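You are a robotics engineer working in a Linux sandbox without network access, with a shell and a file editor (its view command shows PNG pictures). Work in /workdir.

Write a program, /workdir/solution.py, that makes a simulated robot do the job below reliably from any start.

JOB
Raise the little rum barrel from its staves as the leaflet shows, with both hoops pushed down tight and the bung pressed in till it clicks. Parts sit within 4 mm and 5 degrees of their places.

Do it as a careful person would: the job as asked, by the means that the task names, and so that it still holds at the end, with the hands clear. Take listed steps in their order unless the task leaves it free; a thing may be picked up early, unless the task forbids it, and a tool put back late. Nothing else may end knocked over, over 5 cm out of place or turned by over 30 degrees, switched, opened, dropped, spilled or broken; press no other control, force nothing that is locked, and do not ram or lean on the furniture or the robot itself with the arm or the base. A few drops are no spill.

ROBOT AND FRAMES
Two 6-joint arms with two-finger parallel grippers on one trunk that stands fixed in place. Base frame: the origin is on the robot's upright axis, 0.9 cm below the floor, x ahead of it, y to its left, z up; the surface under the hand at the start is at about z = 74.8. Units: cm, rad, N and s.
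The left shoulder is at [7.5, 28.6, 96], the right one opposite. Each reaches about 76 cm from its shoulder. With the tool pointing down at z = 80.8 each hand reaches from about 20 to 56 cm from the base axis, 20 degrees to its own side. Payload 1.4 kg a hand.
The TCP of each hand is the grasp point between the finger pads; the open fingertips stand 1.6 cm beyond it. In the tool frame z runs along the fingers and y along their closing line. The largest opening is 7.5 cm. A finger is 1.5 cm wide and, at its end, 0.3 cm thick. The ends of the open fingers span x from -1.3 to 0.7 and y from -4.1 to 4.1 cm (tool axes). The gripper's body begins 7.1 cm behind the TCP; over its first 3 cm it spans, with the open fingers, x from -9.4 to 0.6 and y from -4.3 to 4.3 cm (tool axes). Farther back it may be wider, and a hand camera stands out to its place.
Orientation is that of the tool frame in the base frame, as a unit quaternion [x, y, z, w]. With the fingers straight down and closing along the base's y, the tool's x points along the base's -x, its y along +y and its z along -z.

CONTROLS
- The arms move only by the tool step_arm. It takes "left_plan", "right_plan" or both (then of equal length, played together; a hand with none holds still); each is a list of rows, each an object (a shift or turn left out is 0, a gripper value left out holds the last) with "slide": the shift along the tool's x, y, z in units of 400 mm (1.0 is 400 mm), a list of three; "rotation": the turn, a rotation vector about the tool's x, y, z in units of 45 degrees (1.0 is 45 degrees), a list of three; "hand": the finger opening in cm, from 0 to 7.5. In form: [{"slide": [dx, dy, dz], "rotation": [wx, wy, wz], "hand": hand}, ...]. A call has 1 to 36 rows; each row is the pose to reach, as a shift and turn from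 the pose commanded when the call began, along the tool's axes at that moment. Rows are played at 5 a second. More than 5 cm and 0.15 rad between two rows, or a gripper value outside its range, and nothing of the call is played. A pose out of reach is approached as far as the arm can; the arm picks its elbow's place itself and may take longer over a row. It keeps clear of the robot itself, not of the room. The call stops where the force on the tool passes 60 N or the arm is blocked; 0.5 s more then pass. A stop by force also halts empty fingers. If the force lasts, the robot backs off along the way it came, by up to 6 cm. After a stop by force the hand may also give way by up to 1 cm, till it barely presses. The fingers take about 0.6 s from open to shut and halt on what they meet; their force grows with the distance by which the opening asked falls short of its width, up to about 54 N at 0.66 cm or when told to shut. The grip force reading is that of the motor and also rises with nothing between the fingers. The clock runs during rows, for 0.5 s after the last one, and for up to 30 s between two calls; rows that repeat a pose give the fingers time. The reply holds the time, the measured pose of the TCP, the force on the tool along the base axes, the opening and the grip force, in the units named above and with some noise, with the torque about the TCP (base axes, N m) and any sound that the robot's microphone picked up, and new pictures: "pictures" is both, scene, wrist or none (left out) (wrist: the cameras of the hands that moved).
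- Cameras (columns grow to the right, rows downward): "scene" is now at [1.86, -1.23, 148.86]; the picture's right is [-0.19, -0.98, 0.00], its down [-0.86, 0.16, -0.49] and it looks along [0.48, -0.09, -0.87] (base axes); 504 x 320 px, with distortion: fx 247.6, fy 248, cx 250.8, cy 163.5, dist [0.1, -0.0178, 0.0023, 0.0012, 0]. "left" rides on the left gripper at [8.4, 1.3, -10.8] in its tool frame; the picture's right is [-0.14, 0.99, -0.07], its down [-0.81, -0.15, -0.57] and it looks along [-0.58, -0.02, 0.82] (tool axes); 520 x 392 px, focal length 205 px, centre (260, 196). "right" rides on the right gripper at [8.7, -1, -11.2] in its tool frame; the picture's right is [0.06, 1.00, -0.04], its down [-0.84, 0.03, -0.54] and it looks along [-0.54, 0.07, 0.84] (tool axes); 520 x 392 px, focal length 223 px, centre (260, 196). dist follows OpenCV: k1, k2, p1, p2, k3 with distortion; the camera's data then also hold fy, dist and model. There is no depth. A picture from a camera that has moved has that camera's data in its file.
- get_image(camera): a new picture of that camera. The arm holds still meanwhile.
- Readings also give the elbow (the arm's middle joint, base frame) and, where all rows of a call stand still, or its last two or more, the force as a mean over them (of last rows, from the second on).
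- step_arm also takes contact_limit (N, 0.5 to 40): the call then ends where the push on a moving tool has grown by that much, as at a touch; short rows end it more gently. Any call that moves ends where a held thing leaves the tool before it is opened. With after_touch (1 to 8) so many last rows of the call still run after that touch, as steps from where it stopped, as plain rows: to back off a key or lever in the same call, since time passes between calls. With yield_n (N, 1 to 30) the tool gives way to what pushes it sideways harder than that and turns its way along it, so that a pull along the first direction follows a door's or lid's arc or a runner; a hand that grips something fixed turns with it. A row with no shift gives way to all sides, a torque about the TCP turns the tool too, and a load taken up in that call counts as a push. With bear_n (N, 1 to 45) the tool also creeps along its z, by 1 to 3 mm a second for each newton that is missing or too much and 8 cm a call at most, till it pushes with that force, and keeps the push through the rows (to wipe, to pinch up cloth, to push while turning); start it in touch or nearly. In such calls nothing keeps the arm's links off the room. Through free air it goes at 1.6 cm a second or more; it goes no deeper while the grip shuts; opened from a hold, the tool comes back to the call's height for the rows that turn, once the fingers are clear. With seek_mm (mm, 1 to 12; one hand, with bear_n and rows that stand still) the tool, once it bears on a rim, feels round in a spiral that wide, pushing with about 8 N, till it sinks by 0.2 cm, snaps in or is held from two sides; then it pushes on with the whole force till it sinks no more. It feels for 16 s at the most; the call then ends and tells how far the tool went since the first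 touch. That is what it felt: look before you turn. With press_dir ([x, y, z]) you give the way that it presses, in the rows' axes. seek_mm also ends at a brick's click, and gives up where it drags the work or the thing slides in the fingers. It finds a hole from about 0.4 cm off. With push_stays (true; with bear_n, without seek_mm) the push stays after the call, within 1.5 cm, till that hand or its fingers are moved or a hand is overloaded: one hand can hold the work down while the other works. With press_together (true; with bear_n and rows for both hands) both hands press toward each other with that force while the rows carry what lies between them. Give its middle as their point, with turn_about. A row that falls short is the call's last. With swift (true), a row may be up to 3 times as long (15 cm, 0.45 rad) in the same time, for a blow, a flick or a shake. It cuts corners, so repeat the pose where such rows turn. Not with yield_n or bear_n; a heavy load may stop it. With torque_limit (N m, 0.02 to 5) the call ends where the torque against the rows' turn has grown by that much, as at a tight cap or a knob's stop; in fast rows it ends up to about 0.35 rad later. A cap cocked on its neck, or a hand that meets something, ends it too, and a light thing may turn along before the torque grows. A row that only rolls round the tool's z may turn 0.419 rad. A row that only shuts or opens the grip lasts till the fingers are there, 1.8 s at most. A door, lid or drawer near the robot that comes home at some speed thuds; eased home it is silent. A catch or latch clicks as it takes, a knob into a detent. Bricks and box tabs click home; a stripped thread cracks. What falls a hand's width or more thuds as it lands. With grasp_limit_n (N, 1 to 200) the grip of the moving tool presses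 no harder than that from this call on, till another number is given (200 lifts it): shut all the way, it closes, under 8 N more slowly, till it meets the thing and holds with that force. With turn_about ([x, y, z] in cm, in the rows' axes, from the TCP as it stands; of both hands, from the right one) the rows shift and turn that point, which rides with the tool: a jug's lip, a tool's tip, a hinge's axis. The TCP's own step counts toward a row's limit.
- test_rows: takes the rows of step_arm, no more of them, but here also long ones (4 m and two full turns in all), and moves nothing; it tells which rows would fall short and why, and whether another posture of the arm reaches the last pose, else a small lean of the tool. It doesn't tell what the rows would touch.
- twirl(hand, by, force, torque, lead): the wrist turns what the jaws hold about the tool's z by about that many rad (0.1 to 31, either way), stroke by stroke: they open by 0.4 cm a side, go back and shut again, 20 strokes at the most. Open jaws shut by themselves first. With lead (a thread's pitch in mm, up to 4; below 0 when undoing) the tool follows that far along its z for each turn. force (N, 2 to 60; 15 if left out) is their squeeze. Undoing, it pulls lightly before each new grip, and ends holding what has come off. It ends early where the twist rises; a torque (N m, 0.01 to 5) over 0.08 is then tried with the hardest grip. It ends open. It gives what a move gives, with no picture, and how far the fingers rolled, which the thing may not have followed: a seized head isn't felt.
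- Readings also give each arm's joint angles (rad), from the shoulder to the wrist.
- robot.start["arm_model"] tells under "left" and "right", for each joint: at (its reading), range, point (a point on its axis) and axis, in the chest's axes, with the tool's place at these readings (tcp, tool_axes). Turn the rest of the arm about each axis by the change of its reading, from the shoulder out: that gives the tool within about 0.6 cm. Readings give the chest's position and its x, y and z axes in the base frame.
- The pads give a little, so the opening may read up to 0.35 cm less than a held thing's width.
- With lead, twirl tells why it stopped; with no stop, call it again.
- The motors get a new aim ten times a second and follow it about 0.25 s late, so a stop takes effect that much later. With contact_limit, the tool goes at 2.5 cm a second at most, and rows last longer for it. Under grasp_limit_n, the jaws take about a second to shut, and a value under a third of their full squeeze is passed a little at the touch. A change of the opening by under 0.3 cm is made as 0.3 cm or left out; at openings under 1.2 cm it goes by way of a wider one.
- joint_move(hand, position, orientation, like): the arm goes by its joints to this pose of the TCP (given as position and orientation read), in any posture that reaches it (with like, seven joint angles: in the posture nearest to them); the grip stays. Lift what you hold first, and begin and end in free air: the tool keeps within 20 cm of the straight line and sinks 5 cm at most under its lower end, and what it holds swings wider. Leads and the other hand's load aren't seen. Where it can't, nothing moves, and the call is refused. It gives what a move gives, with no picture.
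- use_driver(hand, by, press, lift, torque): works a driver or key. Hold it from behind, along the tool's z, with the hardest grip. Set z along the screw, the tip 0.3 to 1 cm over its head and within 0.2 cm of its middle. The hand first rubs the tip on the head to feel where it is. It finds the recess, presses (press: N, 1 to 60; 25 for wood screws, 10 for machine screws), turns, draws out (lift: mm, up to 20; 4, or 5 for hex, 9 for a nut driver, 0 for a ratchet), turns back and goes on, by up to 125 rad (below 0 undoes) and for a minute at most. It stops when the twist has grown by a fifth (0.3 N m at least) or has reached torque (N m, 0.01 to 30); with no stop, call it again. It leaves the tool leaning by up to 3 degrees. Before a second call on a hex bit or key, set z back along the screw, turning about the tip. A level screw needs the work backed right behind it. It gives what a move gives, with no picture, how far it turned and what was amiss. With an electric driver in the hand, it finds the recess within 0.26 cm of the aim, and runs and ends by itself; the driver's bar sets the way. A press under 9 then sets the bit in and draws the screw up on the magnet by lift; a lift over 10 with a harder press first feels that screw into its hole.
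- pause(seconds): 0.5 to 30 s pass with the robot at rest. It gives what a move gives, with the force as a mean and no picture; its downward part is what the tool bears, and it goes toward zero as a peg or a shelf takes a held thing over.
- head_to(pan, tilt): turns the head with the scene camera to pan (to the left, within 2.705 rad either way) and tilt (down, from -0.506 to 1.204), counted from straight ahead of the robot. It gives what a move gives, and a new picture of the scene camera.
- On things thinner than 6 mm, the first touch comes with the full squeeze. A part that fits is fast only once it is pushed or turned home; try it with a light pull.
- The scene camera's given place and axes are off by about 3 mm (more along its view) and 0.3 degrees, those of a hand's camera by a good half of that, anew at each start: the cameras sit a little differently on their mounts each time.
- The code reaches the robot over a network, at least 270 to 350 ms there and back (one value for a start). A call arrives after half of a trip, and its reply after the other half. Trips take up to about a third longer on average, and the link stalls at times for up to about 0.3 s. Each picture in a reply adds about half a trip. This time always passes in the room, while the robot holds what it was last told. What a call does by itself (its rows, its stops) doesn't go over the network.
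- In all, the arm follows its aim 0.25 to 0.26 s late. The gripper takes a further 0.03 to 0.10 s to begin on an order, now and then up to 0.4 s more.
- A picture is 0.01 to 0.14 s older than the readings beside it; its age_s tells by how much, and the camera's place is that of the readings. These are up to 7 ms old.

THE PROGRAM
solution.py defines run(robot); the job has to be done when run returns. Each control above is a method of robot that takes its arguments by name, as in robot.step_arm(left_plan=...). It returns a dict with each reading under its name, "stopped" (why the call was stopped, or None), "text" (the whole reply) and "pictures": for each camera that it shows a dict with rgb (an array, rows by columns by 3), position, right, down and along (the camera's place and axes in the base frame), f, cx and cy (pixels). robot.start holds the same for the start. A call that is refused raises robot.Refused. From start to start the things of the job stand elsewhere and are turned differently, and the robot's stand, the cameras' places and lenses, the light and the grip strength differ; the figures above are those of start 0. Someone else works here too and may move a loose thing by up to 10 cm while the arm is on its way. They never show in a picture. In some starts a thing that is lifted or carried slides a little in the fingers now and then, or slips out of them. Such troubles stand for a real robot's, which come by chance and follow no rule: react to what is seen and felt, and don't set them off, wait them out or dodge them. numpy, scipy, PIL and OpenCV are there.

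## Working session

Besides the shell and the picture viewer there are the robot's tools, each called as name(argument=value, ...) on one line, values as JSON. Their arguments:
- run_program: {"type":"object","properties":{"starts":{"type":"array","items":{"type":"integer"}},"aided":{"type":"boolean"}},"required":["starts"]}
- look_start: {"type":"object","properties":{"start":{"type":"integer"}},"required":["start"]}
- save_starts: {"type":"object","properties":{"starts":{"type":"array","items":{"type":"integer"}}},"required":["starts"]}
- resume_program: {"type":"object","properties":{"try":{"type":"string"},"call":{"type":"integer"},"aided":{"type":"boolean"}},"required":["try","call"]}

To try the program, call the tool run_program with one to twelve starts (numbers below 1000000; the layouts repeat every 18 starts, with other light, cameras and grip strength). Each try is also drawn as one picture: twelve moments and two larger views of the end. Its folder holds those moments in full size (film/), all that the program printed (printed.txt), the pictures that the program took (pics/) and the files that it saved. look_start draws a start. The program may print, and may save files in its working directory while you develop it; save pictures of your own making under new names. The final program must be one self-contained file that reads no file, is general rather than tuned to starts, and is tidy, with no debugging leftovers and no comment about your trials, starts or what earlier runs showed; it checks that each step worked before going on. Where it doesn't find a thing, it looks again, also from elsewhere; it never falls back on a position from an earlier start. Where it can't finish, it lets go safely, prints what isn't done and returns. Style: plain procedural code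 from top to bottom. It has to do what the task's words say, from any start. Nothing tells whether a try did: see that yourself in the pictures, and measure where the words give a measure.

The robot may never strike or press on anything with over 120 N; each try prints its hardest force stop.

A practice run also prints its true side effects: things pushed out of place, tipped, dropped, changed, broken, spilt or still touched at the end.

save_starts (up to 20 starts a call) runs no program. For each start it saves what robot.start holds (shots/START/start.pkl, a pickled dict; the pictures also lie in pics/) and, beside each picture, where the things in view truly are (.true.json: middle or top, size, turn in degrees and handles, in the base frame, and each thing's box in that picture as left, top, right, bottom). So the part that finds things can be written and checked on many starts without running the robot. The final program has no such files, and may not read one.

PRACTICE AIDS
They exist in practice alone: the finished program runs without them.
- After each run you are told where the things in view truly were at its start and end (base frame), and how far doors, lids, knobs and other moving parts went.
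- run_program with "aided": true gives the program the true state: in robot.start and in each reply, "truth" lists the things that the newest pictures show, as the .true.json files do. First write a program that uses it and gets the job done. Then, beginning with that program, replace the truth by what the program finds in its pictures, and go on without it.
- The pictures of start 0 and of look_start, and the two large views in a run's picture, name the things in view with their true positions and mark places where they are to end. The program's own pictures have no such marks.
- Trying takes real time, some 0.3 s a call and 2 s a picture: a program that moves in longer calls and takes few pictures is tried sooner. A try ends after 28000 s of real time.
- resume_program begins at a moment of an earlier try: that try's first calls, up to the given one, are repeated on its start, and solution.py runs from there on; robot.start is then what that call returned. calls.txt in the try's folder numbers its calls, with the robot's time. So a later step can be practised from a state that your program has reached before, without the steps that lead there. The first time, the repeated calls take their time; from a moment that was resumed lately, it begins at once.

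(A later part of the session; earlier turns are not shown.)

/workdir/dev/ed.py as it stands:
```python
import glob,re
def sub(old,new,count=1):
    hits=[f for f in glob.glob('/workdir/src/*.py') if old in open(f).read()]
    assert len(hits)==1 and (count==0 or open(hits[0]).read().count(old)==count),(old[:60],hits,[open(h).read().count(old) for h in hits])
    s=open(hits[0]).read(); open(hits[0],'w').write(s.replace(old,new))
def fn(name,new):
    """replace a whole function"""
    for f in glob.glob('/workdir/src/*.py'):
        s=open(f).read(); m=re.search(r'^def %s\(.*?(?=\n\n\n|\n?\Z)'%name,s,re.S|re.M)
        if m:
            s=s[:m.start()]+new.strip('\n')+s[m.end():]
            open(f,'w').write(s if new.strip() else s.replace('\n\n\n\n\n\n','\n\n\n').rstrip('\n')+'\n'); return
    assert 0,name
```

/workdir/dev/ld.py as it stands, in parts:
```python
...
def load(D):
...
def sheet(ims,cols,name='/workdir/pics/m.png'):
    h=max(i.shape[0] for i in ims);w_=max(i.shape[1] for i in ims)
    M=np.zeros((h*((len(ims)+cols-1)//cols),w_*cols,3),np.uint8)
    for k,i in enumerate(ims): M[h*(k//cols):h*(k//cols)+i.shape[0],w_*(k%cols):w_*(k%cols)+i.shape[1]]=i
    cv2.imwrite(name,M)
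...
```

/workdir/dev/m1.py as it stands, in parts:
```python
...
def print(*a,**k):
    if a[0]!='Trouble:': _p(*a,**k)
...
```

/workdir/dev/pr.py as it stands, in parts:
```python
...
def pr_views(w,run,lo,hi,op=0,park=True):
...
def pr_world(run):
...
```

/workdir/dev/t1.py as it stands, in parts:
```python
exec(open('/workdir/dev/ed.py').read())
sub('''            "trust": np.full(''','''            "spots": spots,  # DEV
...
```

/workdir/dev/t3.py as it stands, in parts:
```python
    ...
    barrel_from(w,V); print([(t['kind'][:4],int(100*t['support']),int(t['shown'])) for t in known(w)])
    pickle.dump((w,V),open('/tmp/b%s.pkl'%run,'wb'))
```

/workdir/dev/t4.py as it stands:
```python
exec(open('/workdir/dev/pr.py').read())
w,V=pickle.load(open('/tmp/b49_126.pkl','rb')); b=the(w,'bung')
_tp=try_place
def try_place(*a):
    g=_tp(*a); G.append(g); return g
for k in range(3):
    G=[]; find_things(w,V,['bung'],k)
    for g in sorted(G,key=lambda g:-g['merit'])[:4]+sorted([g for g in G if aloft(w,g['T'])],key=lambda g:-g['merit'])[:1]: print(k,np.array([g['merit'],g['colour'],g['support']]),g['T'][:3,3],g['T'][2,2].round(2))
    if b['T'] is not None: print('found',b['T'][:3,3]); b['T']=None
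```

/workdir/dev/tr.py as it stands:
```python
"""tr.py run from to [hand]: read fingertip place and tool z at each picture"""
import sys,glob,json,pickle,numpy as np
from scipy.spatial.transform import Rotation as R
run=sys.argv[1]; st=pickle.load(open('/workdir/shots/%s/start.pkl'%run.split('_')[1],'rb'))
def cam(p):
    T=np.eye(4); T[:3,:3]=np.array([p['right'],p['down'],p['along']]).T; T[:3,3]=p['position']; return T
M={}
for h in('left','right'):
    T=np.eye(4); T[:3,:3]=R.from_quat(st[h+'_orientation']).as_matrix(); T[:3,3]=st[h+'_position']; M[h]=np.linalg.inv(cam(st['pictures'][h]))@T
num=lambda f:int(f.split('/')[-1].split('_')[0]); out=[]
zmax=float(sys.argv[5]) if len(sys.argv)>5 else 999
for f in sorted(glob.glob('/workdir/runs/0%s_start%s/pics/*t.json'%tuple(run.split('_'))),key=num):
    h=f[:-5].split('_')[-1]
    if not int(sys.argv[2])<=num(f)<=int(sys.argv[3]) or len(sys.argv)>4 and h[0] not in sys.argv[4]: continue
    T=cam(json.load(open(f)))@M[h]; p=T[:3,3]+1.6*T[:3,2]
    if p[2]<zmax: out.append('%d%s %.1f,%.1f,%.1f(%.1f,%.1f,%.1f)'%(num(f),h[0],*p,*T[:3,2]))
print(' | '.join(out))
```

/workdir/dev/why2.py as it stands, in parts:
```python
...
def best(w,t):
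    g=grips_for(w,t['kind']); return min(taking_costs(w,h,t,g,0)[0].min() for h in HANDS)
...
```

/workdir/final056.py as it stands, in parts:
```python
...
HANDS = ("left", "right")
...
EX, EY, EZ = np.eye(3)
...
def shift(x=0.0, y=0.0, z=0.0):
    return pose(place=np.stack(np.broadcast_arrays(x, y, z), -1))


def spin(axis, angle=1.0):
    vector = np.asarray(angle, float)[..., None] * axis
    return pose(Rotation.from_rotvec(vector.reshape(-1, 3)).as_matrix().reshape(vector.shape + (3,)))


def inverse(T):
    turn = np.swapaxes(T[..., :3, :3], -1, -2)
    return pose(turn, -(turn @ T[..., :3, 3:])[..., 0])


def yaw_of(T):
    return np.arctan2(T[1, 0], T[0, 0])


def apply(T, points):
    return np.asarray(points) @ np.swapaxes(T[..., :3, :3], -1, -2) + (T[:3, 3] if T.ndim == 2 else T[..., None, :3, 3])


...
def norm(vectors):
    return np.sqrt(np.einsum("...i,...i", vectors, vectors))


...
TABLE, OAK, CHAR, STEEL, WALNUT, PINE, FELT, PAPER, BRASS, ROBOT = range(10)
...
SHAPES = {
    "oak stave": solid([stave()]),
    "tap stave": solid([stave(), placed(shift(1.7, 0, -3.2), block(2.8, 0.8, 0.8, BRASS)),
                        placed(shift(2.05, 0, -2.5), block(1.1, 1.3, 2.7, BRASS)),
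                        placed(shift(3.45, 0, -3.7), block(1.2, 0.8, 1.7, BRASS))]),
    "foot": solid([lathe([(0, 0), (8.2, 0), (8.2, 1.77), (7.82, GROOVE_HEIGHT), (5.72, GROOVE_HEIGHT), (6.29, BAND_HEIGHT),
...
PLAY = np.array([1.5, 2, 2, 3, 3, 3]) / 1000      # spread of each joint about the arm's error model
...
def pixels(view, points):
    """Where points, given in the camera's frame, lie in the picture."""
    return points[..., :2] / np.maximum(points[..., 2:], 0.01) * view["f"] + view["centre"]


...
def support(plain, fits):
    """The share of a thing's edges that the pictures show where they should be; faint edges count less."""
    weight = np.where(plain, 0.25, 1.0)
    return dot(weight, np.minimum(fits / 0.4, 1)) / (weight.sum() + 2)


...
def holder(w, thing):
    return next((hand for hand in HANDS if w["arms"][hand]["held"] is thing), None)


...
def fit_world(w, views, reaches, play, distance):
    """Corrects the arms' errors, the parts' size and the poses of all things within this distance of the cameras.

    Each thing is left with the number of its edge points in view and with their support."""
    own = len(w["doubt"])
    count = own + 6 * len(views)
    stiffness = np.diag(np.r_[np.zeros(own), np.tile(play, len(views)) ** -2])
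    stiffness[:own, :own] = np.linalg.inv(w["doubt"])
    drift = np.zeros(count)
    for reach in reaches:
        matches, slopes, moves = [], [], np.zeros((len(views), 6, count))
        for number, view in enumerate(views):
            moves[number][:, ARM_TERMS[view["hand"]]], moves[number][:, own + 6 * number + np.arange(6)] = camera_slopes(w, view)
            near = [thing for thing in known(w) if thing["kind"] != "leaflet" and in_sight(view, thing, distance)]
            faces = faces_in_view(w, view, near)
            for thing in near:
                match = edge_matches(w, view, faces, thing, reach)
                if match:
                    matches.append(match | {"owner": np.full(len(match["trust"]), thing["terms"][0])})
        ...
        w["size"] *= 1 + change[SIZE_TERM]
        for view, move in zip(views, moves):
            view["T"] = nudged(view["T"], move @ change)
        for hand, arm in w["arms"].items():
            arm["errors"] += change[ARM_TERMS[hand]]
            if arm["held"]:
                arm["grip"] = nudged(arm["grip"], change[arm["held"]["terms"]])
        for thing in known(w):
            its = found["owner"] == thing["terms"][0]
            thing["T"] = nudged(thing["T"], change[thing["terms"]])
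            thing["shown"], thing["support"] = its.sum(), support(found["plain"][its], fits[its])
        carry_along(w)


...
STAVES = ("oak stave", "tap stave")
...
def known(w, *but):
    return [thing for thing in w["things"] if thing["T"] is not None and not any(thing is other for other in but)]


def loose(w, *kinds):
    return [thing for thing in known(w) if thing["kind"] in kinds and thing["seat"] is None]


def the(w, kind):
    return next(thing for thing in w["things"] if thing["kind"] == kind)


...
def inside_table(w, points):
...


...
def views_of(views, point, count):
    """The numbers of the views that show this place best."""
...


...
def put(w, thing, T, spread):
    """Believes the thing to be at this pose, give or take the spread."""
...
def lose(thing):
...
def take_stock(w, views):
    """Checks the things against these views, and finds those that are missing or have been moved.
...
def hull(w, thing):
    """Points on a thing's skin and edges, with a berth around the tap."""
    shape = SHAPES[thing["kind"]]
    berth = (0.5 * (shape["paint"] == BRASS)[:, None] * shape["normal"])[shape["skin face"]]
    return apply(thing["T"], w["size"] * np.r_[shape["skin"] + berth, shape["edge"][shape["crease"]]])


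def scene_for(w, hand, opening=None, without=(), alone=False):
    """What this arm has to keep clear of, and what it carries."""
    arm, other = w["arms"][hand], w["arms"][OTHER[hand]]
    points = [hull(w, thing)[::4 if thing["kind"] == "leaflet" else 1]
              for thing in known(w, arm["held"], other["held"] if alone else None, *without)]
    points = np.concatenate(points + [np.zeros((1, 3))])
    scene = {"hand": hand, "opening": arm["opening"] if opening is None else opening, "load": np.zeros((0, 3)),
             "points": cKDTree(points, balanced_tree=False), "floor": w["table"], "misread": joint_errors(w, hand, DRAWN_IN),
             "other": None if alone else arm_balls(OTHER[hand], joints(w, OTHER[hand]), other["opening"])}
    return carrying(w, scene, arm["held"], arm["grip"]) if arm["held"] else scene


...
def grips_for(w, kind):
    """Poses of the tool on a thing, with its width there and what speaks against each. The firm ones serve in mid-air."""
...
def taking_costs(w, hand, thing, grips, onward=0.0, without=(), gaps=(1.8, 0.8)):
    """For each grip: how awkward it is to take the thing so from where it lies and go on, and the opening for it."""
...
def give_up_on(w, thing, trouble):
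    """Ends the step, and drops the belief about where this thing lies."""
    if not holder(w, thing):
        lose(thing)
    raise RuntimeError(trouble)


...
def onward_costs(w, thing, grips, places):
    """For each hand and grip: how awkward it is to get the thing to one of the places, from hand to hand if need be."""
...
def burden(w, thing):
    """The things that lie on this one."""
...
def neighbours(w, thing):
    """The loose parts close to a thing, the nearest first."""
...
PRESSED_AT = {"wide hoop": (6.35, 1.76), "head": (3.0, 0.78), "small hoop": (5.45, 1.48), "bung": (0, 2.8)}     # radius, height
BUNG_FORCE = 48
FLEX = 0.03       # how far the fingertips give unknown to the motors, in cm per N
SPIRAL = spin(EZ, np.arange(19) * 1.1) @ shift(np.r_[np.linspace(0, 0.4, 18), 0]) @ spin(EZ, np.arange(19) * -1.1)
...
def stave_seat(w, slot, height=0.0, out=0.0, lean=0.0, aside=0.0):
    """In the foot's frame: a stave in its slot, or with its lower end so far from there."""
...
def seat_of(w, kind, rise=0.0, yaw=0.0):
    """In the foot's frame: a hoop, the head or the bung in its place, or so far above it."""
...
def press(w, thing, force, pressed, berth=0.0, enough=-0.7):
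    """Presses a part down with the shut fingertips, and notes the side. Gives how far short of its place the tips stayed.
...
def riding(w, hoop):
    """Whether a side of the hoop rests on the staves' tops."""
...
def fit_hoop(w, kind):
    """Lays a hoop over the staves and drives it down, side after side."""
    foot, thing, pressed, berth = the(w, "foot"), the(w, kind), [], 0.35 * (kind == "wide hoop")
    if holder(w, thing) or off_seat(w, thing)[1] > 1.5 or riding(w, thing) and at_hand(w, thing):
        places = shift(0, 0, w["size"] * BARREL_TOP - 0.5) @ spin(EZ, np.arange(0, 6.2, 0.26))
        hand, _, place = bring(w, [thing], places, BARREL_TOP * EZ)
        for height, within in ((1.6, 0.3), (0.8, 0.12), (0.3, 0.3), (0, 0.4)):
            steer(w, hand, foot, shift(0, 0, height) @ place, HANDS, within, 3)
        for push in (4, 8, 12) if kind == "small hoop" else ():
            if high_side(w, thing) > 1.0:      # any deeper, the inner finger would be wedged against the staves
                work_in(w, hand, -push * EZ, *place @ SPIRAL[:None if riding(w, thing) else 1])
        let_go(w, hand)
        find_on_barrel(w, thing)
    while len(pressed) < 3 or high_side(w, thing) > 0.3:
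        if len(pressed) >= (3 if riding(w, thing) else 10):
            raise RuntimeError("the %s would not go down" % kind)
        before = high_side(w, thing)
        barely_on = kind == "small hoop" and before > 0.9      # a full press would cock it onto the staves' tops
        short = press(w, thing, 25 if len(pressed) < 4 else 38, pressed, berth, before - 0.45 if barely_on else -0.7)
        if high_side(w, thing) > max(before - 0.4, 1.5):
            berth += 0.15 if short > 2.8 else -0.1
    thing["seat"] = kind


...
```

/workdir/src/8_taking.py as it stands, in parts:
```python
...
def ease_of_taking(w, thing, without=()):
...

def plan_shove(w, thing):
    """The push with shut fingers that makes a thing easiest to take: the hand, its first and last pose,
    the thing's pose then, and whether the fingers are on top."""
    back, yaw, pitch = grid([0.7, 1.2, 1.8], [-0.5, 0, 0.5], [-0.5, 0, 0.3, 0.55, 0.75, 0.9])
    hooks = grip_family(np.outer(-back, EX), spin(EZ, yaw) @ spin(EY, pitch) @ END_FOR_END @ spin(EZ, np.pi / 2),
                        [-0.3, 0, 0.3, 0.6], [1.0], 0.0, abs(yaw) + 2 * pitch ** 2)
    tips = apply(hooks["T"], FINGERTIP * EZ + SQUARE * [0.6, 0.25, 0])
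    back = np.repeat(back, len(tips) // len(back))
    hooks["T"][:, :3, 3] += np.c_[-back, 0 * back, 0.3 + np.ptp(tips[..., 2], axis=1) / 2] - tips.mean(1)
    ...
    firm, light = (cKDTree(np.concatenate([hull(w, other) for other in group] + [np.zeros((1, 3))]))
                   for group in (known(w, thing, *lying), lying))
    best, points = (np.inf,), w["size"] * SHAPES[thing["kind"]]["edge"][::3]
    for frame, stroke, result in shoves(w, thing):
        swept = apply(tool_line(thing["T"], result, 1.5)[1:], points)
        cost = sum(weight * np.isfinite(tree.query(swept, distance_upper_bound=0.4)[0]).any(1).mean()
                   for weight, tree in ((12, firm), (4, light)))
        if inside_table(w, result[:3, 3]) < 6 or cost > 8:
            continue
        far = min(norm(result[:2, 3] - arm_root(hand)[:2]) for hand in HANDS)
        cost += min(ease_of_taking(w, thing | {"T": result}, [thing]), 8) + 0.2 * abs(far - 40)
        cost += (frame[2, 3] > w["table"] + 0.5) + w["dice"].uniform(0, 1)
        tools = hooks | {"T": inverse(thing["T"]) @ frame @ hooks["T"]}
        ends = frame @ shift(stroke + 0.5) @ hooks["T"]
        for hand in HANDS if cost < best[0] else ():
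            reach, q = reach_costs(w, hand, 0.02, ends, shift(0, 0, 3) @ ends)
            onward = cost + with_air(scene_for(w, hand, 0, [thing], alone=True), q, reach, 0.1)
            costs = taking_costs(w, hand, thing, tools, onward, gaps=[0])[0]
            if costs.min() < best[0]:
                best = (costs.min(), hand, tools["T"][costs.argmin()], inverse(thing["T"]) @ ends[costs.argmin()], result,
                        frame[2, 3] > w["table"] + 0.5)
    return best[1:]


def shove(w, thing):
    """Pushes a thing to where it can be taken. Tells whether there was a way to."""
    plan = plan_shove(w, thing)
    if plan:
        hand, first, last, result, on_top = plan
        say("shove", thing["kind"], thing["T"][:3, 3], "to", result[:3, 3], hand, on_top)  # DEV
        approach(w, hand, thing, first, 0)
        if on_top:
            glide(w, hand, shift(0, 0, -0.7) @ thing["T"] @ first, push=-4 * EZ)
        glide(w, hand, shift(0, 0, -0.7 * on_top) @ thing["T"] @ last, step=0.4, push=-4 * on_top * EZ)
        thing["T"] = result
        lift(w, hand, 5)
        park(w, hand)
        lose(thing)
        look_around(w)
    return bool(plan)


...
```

View /workdir/pics/m.png

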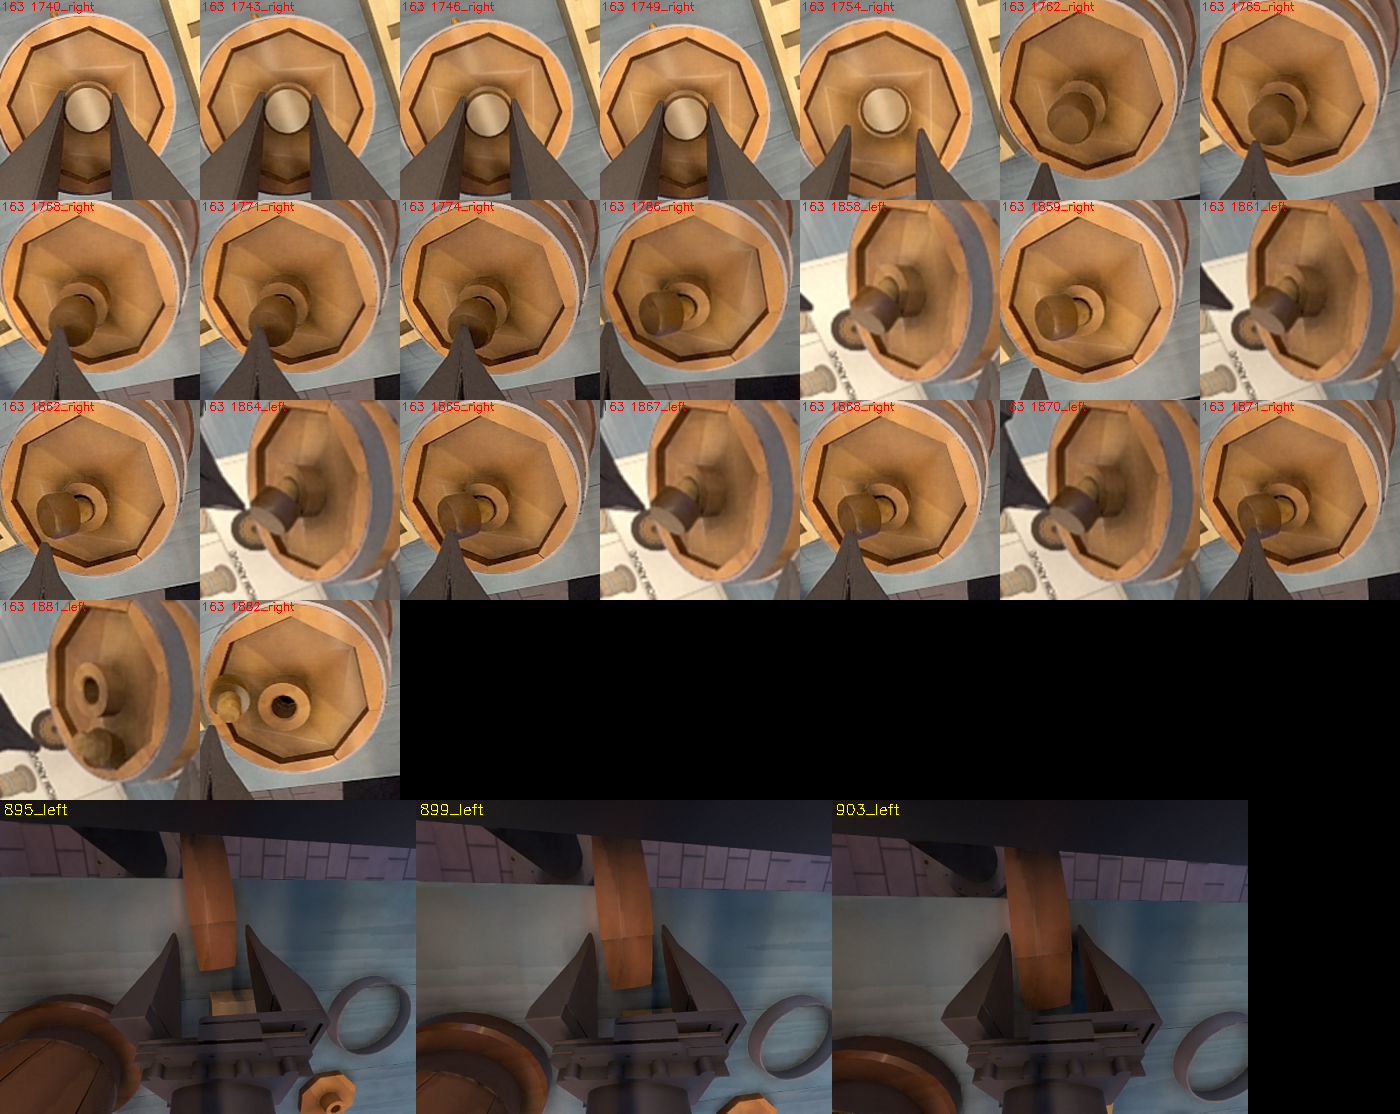

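```bash
cd /workdir
cat > /tmp/e2.py <<'EOF'
exec(open('/workdir/dev/ed.py').read())
sub('''    Each thing is left with the number of its edge points in view and with their support."""''',
'''    Each thing is left with the number of its edge points in view and with their support.
    For the foot, those of all the parts that sit on it count too."""''')
sub('''    drift = np.zeros(count)
    for reach in reaches:
        matches, slopes, moves''','''    drift, barrel = np.zeros(count), [thing["terms"][0] for thing in known(w) if thing["seat"] is not None]
    for reach in reaches:
        matches, slopes, moves''')
sub('''its = found["owner"] == thing["terms"][0]''','''its = np.isin(found["owner"], barrel if thing["seat"] == "foot" else thing["terms"][0])''')
sub('''    """Ends the step, and drops the belief about where this thing lies."""
    if not holder(w, thing):''','''    """Ends the step, and drops the belief about where this thing lies. For the standing barrel, one look is too little for that."""
    if not holder(w, thing) and (thing["seat"] is None or sum(part["seat"] is not None for part in w["things"]) < 4):''')
sub('''        if len(pressed) >= (3 if riding(w, thing) else 10):''','''        if len(pressed) >= (3 if riding(w, thing) else 12):''')
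sub('''        barely_on = kind == "small hoop" and before > 0.9      # a full press would cock it onto the staves' tops
        short = press(w, thing, 25 if len(pressed) < 4 else 38, pressed, berth, before - 0.45 if barely_on else -0.7)
''','''        barely_on = before > 2 * STRIDES[kind]      # a full press would cock it, or wedge the fingers against a stave
        short = press(w, thing, 25 if len(pressed) < 5 else 38, pressed, berth, before - STRIDES[kind] if barely_on else -0.7)
''')
sub('''BUNG_FORCE = 48
''','''STRIDES = {"wide hoop": 0.9, "small hoop": 0.45}      # how far a hoop that is barely on is pressed at a time
BUNG_FORCE = 48
''')
EOF
python /tmp/e2.py; grep -n "STAVE_SECTIONS =" -A4 src/2_shapes.py; grep -n "^STAVE_END\|^GROOVE\|^HOOPS\|STAVE_RADIUS *[=,]" src/2_shapes.py | head -5; grep -n -i "leaflet" -A3 src/2_shapes.py | head -30
cat > /tmp/s1.py <<'EOF'
exec(open('/workdir/dev/pr.py').read())
t0=time.time(); w,V=pr_world(sys.argv[1]); print(sys.argv[1],time.time()-t0,w['size'],w['table'])
EOF
(for r in 57_167 57_163; do OMP_NUM_THREADS=1 python /tmp/s1.py $r; done) & (for r in 57_158 57_165; do OMP_NUM_THREADS=1 python /tmp/s1.py $r; done); wait
```

```text
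76:STAVE_SECTIONS = np.array([[-7.86, 4.31, 5.5], [-6.67, 4.31, 5.77], [-5.2, 4.75, 6.05], [-3.5, 5.07, 6.31],
77-                           [-1.8, 5.23, 6.49], [0, 5.27, 6.58], [1.4, 5.21, 6.58], [2.76, 5.08, 6.5], [2.76, 5.08, 6.37],
78-                           [4.6, 4.73, 6.16], [6.28, 4.21, 5.86], [6.28, 4.55, 5.86], [7.86, 4.55, 5.48]])
79-STAVE_RADIUS, STAVE_END = 6.0, 7.86
80-TAP_POINTS = np.array([[1.2, 0, -3.2], [2.05, 0, -3.3], [2.05, 0, -2.5], [2.05, 0, -1.6], [3.0, 0, -3.25], [3.6, 0, -3.9]])
79:STAVE_RADIUS, STAVE_END = 6.0, 7.86
81:GROOVE_HEIGHT, BAND_HEIGHT = 2.15, 4.92
83:HOOPS = {"wide hoop": (6.55, 6.27, 1.76), "small hoop": (6.07, 5.69, 1.48)}   # lower radius, upper radius, height
89:    rings = [np.c_[np.r_[outside * np.cos(angle), inside, inside] - STAVE_RADIUS,
119:    "leaflet": solid([loft(capped([rectangle(0.72 * z, 0.72 * z + 0.5, -20, 20, z) for z in np.linspace(0, 25, 6)]), PAPER)])}
120-WEIGHTS = {"oak stave": 0.5, "tap stave": 0.6, "foot": 4.5, "wide hoop": 0.7, "small hoop": 0.55,
121-           "head": 0.4, "bung": 0.1}      # N
122-
57_158 24.280975341796875 1.0706918783942023 74.30518340650315
57_167 31.922316551208496 1.0440479696485416 74.42427873291298
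57_165 28.25857424736023 0.9947448435775484 74.71612799218906
57_163 36.35670471191406 1.052517699055225 74.55618920866925
```

```bash
cd /workdir && cat > /tmp/s2.py <<'EOF'
exec(open('/workdir/dev/pr.py').read())
ims=[]
for r in ('57_167','57_158','57_163','57_165'):
    w,V=pr_world(r); L=the(w,'leaflet'); T=L['T']; print(r,T[:3,3],np.degrees(yaw_of(T)),norm(T[:3,0])*w['size'],w['table'])
    for k in views_of(V,T[:3,3],8)[:3:1]:
        v=V[k]; im=v['rgb'][...,::-1].copy()
        P=apply(inverse(v['T'])@T,w['size']*np.array([[0,y,0] for y in np.linspace(-20,20,21)]+[[.72*z,s*20,z] for z in range(0,26,2) for s in (1,-1)]))
        for p in pixels(v,P)[P[:,2]>1]: cv2.circle(im,tuple(np.round(p).astype(int)),1,(0,255,0),-1)
        ims.append(cv2.resize(im,None,fx=.8,fy=.8,interpolation=cv2.INTER_AREA)[:230])
sheet(ims,3)
EOF
python /tmp/s2.py
```

```text
57_167 [ 61.95 -13.43  74.84] -0.6354055448683047 1.00333796939291 74.42427873291298
57_158 [70.93 -1.16 74.91] -5.2954763884569 1.1055039309296324 74.30518340650315
57_163 [71.01 -5.53 74.91] -7.82406423932435 1.1044193648978307 74.55618920866925
57_165 [64.73  4.07 75.14] 0.3411982869463863 1.0524127220800603 74.71612799218906
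```

View /workdir/pics/m.png

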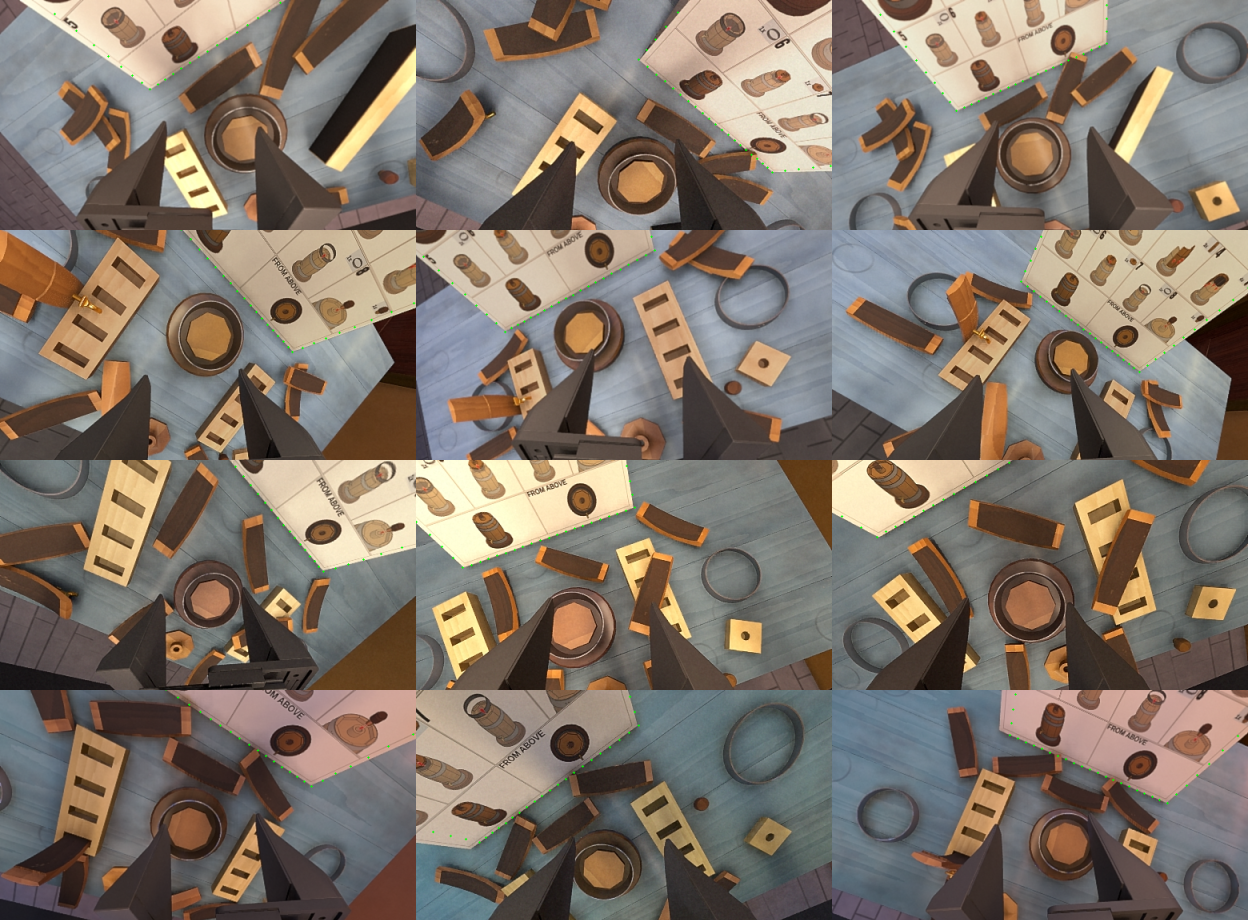

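```bash
cd /workdir && cat > /tmp/s3.py <<'EOF'
exec(open('/workdir/dev/pr.py').read())
def state(run,lo,hi,x,y,yaw,n,upto=()):
    w,_=pr_world(run); V=pr_views(w,run,lo,hi)
    for t in w['things']:
        if t['kind'] in STAVES and t['T'] is not None: lose(t); del t['was']
    F=shift(x,y,w['table'])@spin(EZ,np.radians(yaw-90)); sp=[.01]*3+[.2]*3
    put(w,the(w,'foot'),F,sp); the(w,'foot')['seat']='foot'
    S=[t for t in w['things'] if t['kind'] in STAVES]; S[0]['kind']='tap stave'; S[0]['tap']=np.array([50.,0])
    for k,t in enumerate(S[:n]): put(w,t,F@stave_seat(w,k,lean=.025*(not upto)),sp); t['seat']=k
    for k in upto: put(w,the(w,k),F@seat_of(w,k),sp); the(w,k)['seat']=k
    fit_world(w,V,(8,4,2),PLAY,60)
    pickle.dump((w,V),open('/tmp/a%s.pkl'%run,'wb'))
    if not upto:
        take_stock(w,V); pickle.dump((w,V),open('/tmp/b%s.pkl'%run,'wb'))
    print(run,len(V),[(t['kind'][:4],t['T'][:3,3].round(1).tolist(),int(100*t['support'])) for t in known(w) if t['seat'] in (None,'foot')])
if sys.argv[1]=='a':
    print({k:len(s['skin']) for k,s in SHAPES.items()})
    state('57_167',1930,1996,44.3,-6.2,-107,6); state('57_163',1890,1952,47.9,-2.4,85,8,('wide hoop','head','small hoop'))
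else:
    state('57_158',1475,1530,42.4,-2.6,158,7); state('57_165',908,975,39.2,2.4,100,7)
EOF
export OMP_NUM_THREADS=1; python /tmp/s3.py a & python /tmp/s3.py b; wait; cp /tmp/s3.py dev/t4.py; grep -n "def topview" -A14 dev/ld.py
```

```text
{'oak stave': 956, 'tap stave': 1128, 'foot': 4024, 'wide hoop': 960, 'small hoop': 672, 'head': 928, 'bung': 176, 'stave block': 3472, 'bung block': 816, 'leaflet': 12952}
57_167 20 [('foot', [44.2, -6.3, 74.6], 80), ('leaf', [62.0, -13.4, 74.8], 0), ('stav', [40.3, 8.8, 76.2], 91), ('stav', [40.7, -27.1, 78.3], 88), ('head', [23.5, -2.4, 74.5], 91), ('oak ', [23.3, -15.3, 75.0], 90), ('oak ', [59.1, -14.3, 74.9], 88), ('bung', [20.5, -36.6, 75.6], 89), ('wide', [49.1, -52.0, 74.3], 71), ('smal', [45.5, 34.9, 74.4], 76), ('bung', [22.8, -28.9, 74.5], 93)]
57_163 19 [('foot', [47.9, -2.6, 74.7], 86), ('leaf', [71.0, -5.5, 74.9], 0), ('stav', [54.0, 19.3, 76.3], 74), ('stav', [47.0, -20.3, 76.2], 95), ('bung', [30.2, -32.9, 75.7], 92), ('bung', [24.3, -25.2, 74.5], 1)]
57_158 16 [('foot', [42.4, -2.5, 74.4], 83), ('leaf', [70.9, -1.2, 74.9], 0), ('stav', [47.8, -16.5, 76.0], 87), ('stav', [51.2, 18.3, 76.0], 95), ('head', [36.1, -43.5, 74.3], 90), ('oak ', [47.6, 7.9, 74.7], 76), ('bung', [35.4, -29.1, 75.4], 95), ('wide', [55.9, 32.8, 74.2], 81), ('smal', [49.0, -34.3, 74.1], 71), ('bung', [33.6, -22.3, 74.3], 94)]
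57_165 20 [('foot', [39.2, 2.3, 74.8], 83), ('leaf', [64.7, 4.1, 75.1], 0), ('stav', [43.2, -12.7, 76.2], 97), ('stav', [42.3, 22.4, 76.2], 94), ('head', [50.1, 37.4, 74.6], 93), ('bung', [33.5, -29.4, 75.7], 94), ('wide', [50.1, -34.3, 74.6], 80), ('smal', [36.1, 41.3, 74.5], 79), ('bung', [46.8, -20.3, 74.6], 95)]
37:def topview(w,sc=3.2,name=''):
38-    im=np.full((int(66*sc),int(120*sc),3),40,np.uint8); P=lambda p:np.round(np.stack([(60-p[...,1])*sc,(78-p[...,0])*sc],-1)*4).astype(np.int32)
39-    yy,xx=np.mgrid[:im.shape[0],:im.shape[1]]; im[inside_table(w,np.stack([78-yy/sc,60-xx/sc],-1))>0]=(150,120,90)
40-    col=[(0,0,0),(60,130,200),(20,30,60),(60,60,60),(30,60,110),(150,210,230),(30,30,30),(240,240,240),(0,255,255)]
41-    Q=[(q[:,2].mean(),q,p) for t in known(w) for q,p in zip(apply(t['T'],w['size']*SHAPES[t['kind']]['quads']),SHAPES[t['kind']]['paint'])]
42-    for _,q,p in sorted(Q,key=lambda a:a[0]): cv2.fillConvexPoly(im,P(q),col[p],cv2.LINE_AA,2)
43-    cv2.rectangle(im,P(np.array([30,12])),P(np.array([45,-12])),(0,255,0),1,8,2); cv2.putText(im,name,(3,16),0,.6,(0,255,255)); return im
```

```bash
cd /workdir && cat > /tmp/e3.py <<'EOF'
exec(open('/workdir/dev/ed.py').read())
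sub('''with a berth around the tap."""''','''with a berth around the tap and the leaflet."""''')
sub('''(0.5 * (shape["paint"] == BRASS)[:, None]''','''(0.5 * np.isin(shape["paint"], [BRASS, PAPER])[:, None]''')
sub('''    points = [hull(w, thing)[::4 if thing["kind"] == "leaflet" else 1]
              for thing in known(w, arm["held"], other["held"] if alone else None, *without)]''',
'''    points = [hull(w, thing) for thing in known(w, arm["held"], other["held"] if alone else None, *without)]''')
EOF
python /tmp/e3.py
cat > /tmp/s4.py <<'EOF'
exec(open('/workdir/dev/pr.py').read())
src=open('/workdir/src/8_taking.py').read(); a=src.index('def plan_shove'); b=src.index('def shove(')
s=src[a:b].replace('''            continue
''','''            print('  ',(frame[:3,3]-thing['T'][:3,3]).round(1),frame[:2,0].round(1),stroke,'skip %.1f in %.1f'%(cost,inside_table(w,result[:3,3]))); continue
        c0=cost
''').replace('if cost < best[0] else ()','').replace('''            if costs.min() < best[0]:''','''            if np.isfinite(reach.min()): print('  ',(frame[:3,3]-thing['T'][:3,3]).round(1),frame[:2,0].round(1),stroke,hand[0],'%.1f %.1f end %.1f all %.1f'%(c0,cost,onward.min(),costs.min()))
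            if costs.min() < best[0]:''')
exec(s)
for r in sys.argv[1:]:
    w,V=pickle.load(open('/tmp/b%s.pkl'%r,'rb'))
    for t in loose(w,*STAVES):
        t0=time.time(); print(r,t['T'][:3,3],'x up %.1f'%t['T'][2,0],'ease',ease_of_taking(w,t)); plan_shove(w,t); print(time.time()-t0)
EOF
export OMP_NUM_THREADS=1; python /tmp/s4.py 57_158 > /tmp/o1 & python /tmp/s4.py 57_167 > /tmp/o2; wait; cat /tmp/o1 /tmp/o2
```

```text
57_158 [47.59  7.91 74.75] x up -1.0 ease 3.9597784147657844
   [ 7.5 -4.1 -0.4] [-0.9  0.5] 4 skip 12.0 in 18.3
   [ 7.5 -4.1 -0.4] [-0.9  0.5] 8 skip 9.6 in 14.6
   [-0.9  0.5  1. ] [-0.9  0.5] 4 skip 12.0 in 18.3
   [-0.9  0.5  1. ] [-0.9  0.5] 8 skip 9.6 in 14.6
   [ 1.3  2.3 -0.4] [-0.5 -0.9] 4 skip 12.0 in 20.5
   [ 1.3  2.3 -0.4] [-0.5 -0.9] 8 skip 12.0 in 18.8
   [-3.6  4.9 -0.4] [-0.5 -0.9] 4.5 skip 12.0 in 22.1
   [ 6.  -0.4 -0.4] [-0.5 -0.9] 4.5 skip 12.0 in 22.1
   [-0.5 -0.9  1. ] [-0.5 -0.9] 4 skip 12.0 in 20.5
   [-0.5 -0.9  1. ] [-0.5 -0.9] 8 skip 12.0 in 18.8
   [-7.4  4.  -0.4] [ 0.9 -0.5] 4 skip 12.0 in 25.6
   [-7.4  4.  -0.4] [ 0.9 -0.5] 8 l 7.2 18.5 end 18.8 all 21.1
   [-7.4  4.  -0.4] [ 0.9 -0.5] 8 r 7.2 18.5 end 18.9 all inf
   [ 0.9 -0.5  1. ] [ 0.9 -0.5] 4 skip 12.0 in 25.6
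   [ 0.9 -0.5  1. ] [ 0.9 -0.5] 8 l 7.2 19.2 end 19.8 all 22.6
   [ 0.9 -0.5  1. ] [ 0.9 -0.5] 8 r 7.2 19.2 end inf all inf
   [-1.3 -2.4 -0.4] [0.5 0.9] 4 skip 12.0 in 23.5
   [-1.3 -2.4 -0.4] [0.5 0.9] 8 skip 12.0 in 25.1
   [ 3.6 -4.8 -0.4] [0.5 0.9] 4.5 skip 12.0 in 22.1
   [-6.   0.5 -0.4] [0.5 0.9] 4.5 skip 12.0 in 22.1
   [0.5 0.9 1. ] [0.5 0.9] 4 skip 12.0 in 23.5
   [0.5 0.9 1. ] [0.5 0.9] 8 skip 12.0 in 25.1
0.9788203239440918
57_167 [ 23.32 -15.33  74.99] x up -1.0 ease 2.642699027895378
   [ 1.   8.1 -0.6] [-0.1 -1. ] 4 l 2.0 9.1 end inf all inf
   [ 1.   8.1 -0.6] [-0.1 -1. ] 4 r 2.0 9.1 end inf all inf
   [ 1.   8.1 -0.6] [-0.1 -1. ] 8 l 3.2 11.4 end inf all inf
   [ 1.   8.1 -0.6] [-0.1 -1. ] 8 r 3.2 11.4 end inf all inf
   [-0.1 -1.   0.9] [-0.1 -1. ] 4 l 2.0 10.6 end inf all inf
   [-0.1 -1.   0.9] [-0.1 -1. ] 4 r 2.0 10.6 end 11.1 all inf
   [-0.1 -1.   0.9] [-0.1 -1. ] 8 l 3.2 12.5 end inf all inf
   [-0.1 -1.   0.9] [-0.1 -1. ] 8 r 3.2 12.5 end 12.8 all inf
   [-2.6  0.3 -0.6] [ 1.  -0.1] 4 l 0.0 5.6 end inf all inf
   [-2.6  0.3 -0.6] [ 1.  -0.1] 4 r 0.0 5.6 end 6.0 all 7.4
   [-2.6  0.3 -0.6] [ 1.  -0.1] 8 l 2.4 8.8 end 9.2 all inf
   [-2.6  0.3 -0.6] [ 1.  -0.1] 8 r 2.4 8.8 end 9.2 all inf
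   [-3.1 -5.2 -0.6] [ 1.  -0.1] 4.5 l 0.7 9.4 end inf all inf
   [-3.1 -5.2 -0.6] [ 1.  -0.1] 4.5 r 0.7 9.4 end 9.8 all 12.0
   [-1.8  5.8 -0.6] [ 1.  -0.1] 4.5 l 0.7 12.7 end 13.1 all inf
   [-1.8  5.8 -0.6] [ 1.  -0.1] 4.5 r 0.7 12.7 end 13.1 all 15.6
   [ 1.  -0.1  0.9] [ 1.  -0.1] 4 l 0.0 6.6 end 6.9 all inf
   [ 1.  -0.1  0.9] [ 1.  -0.1] 4 r 0.0 6.6 end 6.8 all 7.9
   [ 1.  -0.1  0.9] [ 1.  -0.1] 8 l 2.4 10.3 end 10.8 all inf
   [ 1.  -0.1  0.9] [ 1.  -0.1] 8 r 2.4 10.3 end 10.5 all inf
   [-1.  -8.2 -0.6] [0.1 1. ] 4 l 4.0 10.8 end inf all inf
   [-1.  -8.2 -0.6] [0.1 1. ] 4 r 4.0 10.8 end 11.3 all inf
   [-1.  -8.2 -0.6] [0.1 1. ] 8 l 4.0 10.1 end inf all inf
   [-1.  -8.2 -0.6] [0.1 1. ] 8 r 4.0 10.1 end 10.7 all inf
   [0.1 1.  0.9] [0.1 1. ] 4 l 4.0 12.4 end 13.1 all inf
   [0.1 1.  0.9] [0.1 1. ] 4 r 4.0 12.4 end 12.8 all inf
   [0.1 1.  0.9] [0.1 1. ] 8 l 4.0 11.7 end 12.4 all inf
   [0.1 1.  0.9] [0.1 1. ] 8 r 4.0 11.7 end 12.1 all inf
   [ 2.6 -0.3 -0.6] [-1.   0.1] 4 skip 0.0 in 4.8
   [ 2.6 -0.3 -0.6] [-1.   0.1] 8 skip 0.0 in 0.9
   [ 3.   5.2 -0.6] [-1.   0.1] 4.5 l 0.7 9.4 end 9.8 all inf
   [ 3.   5.2 -0.6] [-1.   0.1] 4.5 r 0.7 9.4 end 9.8 all 10.7
   [ 1.7 -5.8 -0.6] [-1.   0.1] 4.5 l 0.7 12.9 end 13.4 all inf
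   [ 1.7 -5.8 -0.6] [-1.   0.1] 4.5 r 0.7 12.9 end 13.3 all 15.0
   [-1.   0.1  0.9] [-1.   0.1] 4 skip 0.0 in 4.8
   [-1.   0.1  0.9] [-1.   0.1] 8 skip 0.0 in 0.9
5.331514596939087
57_167 [ 59.15 -14.35  74.95] x up -1.0 ease inf
   [-0.7 -8.3 -0.5] [0.1 1. ] 4 skip 12.0 in 26.5
   [-0.7 -8.3 -0.5] [0.1 1. ] 8 skip 12.0 in 26.2
   [0.1 1.  0.9] [0.1 1. ] 4 skip 12.0 in 26.5
   [0.1 1.  0.9] [0.1 1. ] 8 skip 12.0 in 26.2
   [ 2.6 -0.2 -0.5] [-1.   0.1] 4 l 0.0 5.2 end inf all inf
   [ 2.6 -0.2 -0.5] [-1.   0.1] 4 r 0.0 5.2 end 5.5 all inf
   [ 2.6 -0.2 -0.5] [-1.   0.1] 8 l 7.2 16.9 end inf all inf
   [ 2.6 -0.2 -0.5] [-1.   0.1] 8 r 7.2 16.9 end 17.3 all inf
   [ 2.9  5.3 -0.5] [-1.   0.1] 4.5 skip 12.0 in 26.7
   [ 1.9 -5.7 -0.5] [-1.   0.1] 4.5 skip 12.0 in 26.7
   [-1.   0.1  0.9] [-1.   0.1] 4 l 0.0 6.9 end inf all inf
   [-1.   0.1  0.9] [-1.   0.1] 4 r 0.0 6.9 end 7.1 all 8.5
   [-1.   0.1  0.9] [-1.   0.1] 8 l 7.2 18.5 end inf all inf
   [-1.   0.1  0.9] [-1.   0.1] 8 r 7.2 18.5 end 19.0 all 22.9
   [ 0.7  8.1 -0.5] [-0.1 -1. ] 4 skip 12.0 in 26.7
   [ 0.7  8.1 -0.5] [-0.1 -1. ] 8 skip 12.0 in 27.0
   [-0.1 -1.   0.9] [-0.1 -1. ] 4 skip 12.0 in 26.7
   [-0.1 -1.   0.9] [-0.1 -1. ] 8 skip 12.0 in 27.0
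   [-2.6  0.2 -0.5] [ 1.  -0.1] 4 skip 12.0 in 22.6
   [-2.6  0.2 -0.5] [ 1.  -0.1] 8 skip 9.6 in 18.6
   [-2.9 -5.3 -0.5] [ 1.  -0.1] 4.5 skip 12.0 in 26.7
   [-2.   5.7 -0.5] [ 1.  -0.1] 4.5 skip 12.0 in 26.7
   [ 1.  -0.1  0.9] [ 1.  -0.1] 4 skip 12.0 in 22.6
   [ 1.  -0.1  0.9] [ 1.  -0.1] 8 skip 9.6 in 18.6
1.728261947631836
```

```bash
cd /workdir && cat > /tmp/s5.py <<'EOF'
exec(open('/workdir/dev/pr.py').read())
for r,slot in zip(sys.argv[1::2],sys.argv[2::2]):
    w,V=pickle.load(open('/tmp/b%s.pkl'%r,'rb')); g=grips_for(w,'oak stave'); S=loose(w,*STAVES)
    on=onward_costs(w,S[0],g,the(w,'foot')['T']@stave_seat(w,int(slot))[None])
    for t in S:
        print(r,t['T'][:3,3],'burden',[o['kind'] for o in burden(w,t)],'near',[(o['kind'],[b['kind'] for b in burden(w,o)],ease_of_taking(w,o)) for o in neighbours(w,t)])
        for h in HANDS:
            c=taking_costs(w,h,t,g,on[h])[0]; c0=taking_costs(w,h,t,g)[0]; k=c.argmin(); print('  ',h,c0.min(),np.isfinite(c0).sum(),c.min(),np.isfinite(c).sum(),g['width'][k],g['slide'][k],g['T'][k][:3,3])
EOF
export OMP_NUM_THREADS=1; python /tmp/s5.py 57_158 7 > /tmp/o1 & python /tmp/s5.py 57_167 6 > /tmp/o2; wait; cat /tmp/o1 /tmp/o2; python dev/tr.py 57_167 50 900 lr 77.0 | tr '|' '\n' | awk '{split($2,a,/[,(]/); if (a[2]<0) printf "%s %s | ", $1,$2}' | cut -c1-1200
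```

```text
0 placing [0.81  inf]
57_158 [47.59  7.91 74.75] burden ['tap stave'] near []
   left 3.9597784147657844 6 6.477522038357988 6 1.5008416326622438 2.3 [-3.29  0.9   7.52]
   right inf 0 inf 0 4.989098562922592 0.0 [-1.43  0.21 -4.8 ]
0 placing [0.74 0.67]
57_167 [ 23.32 -15.33  74.99] burden [] near [('head', ['oak stave'], np.float64(1.8191384379750855))]
   left inf 0 inf 0 4.864113841491964 0.0 [-1.42  0.21 -4.66]
   right 2.642699027895378 15 5.28690411112174 15 4.864113841491964 0.0 [-1.43  0.21 -5.06]
57_167 [ 59.15 -14.35  74.95] burden [] near []
   left inf 0 inf 0 4.864113841491964 0.0 [-1.42  0.21 -4.66]
   right inf 0 inf 0 4.864113841491964 0.0 [-1.42  0.21 -4.66]
175r 57.1,-11.1,76.8(0.1,-0.0,-1.0) | 178r 57.3,-11.3,74.9(0.1,0.0,-1.0) | 180r 57.3,-11.6,75.0(0.1,0.0,-1.0) | 263r 52.6,-22.8,76.7(0.2,-0.2,-1.0) | 265r 53.0,-23.2,75.3(0.2,-0.2,-1.0) | 267r 53.1,-23.0,75.3(0.2,-0.2,-1.0) | 357r 56.1,-28.4,75.4(0.4,0.2,-0.9) | 524r 59.4,-9.5,76.6(0.2,0.5,-0.8) | 526r 59.5,-9.5,77.0(0.2,0.5,-0.8) | 528r 59.7,-8.6,76.5(0.2,0.5,-0.8) | 530r 59.6,-8.3,76.3(0.2,0.5,-0.8) | 812r 60.0,-8.5,76.8(0.2,0.3,-0.9) | 814r 59.9,-8.3,76.5(0.1,0.3,-0.9) | 824r 21.6,-7.9,75.2(-0.2,0.1,-1.0) | 
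```

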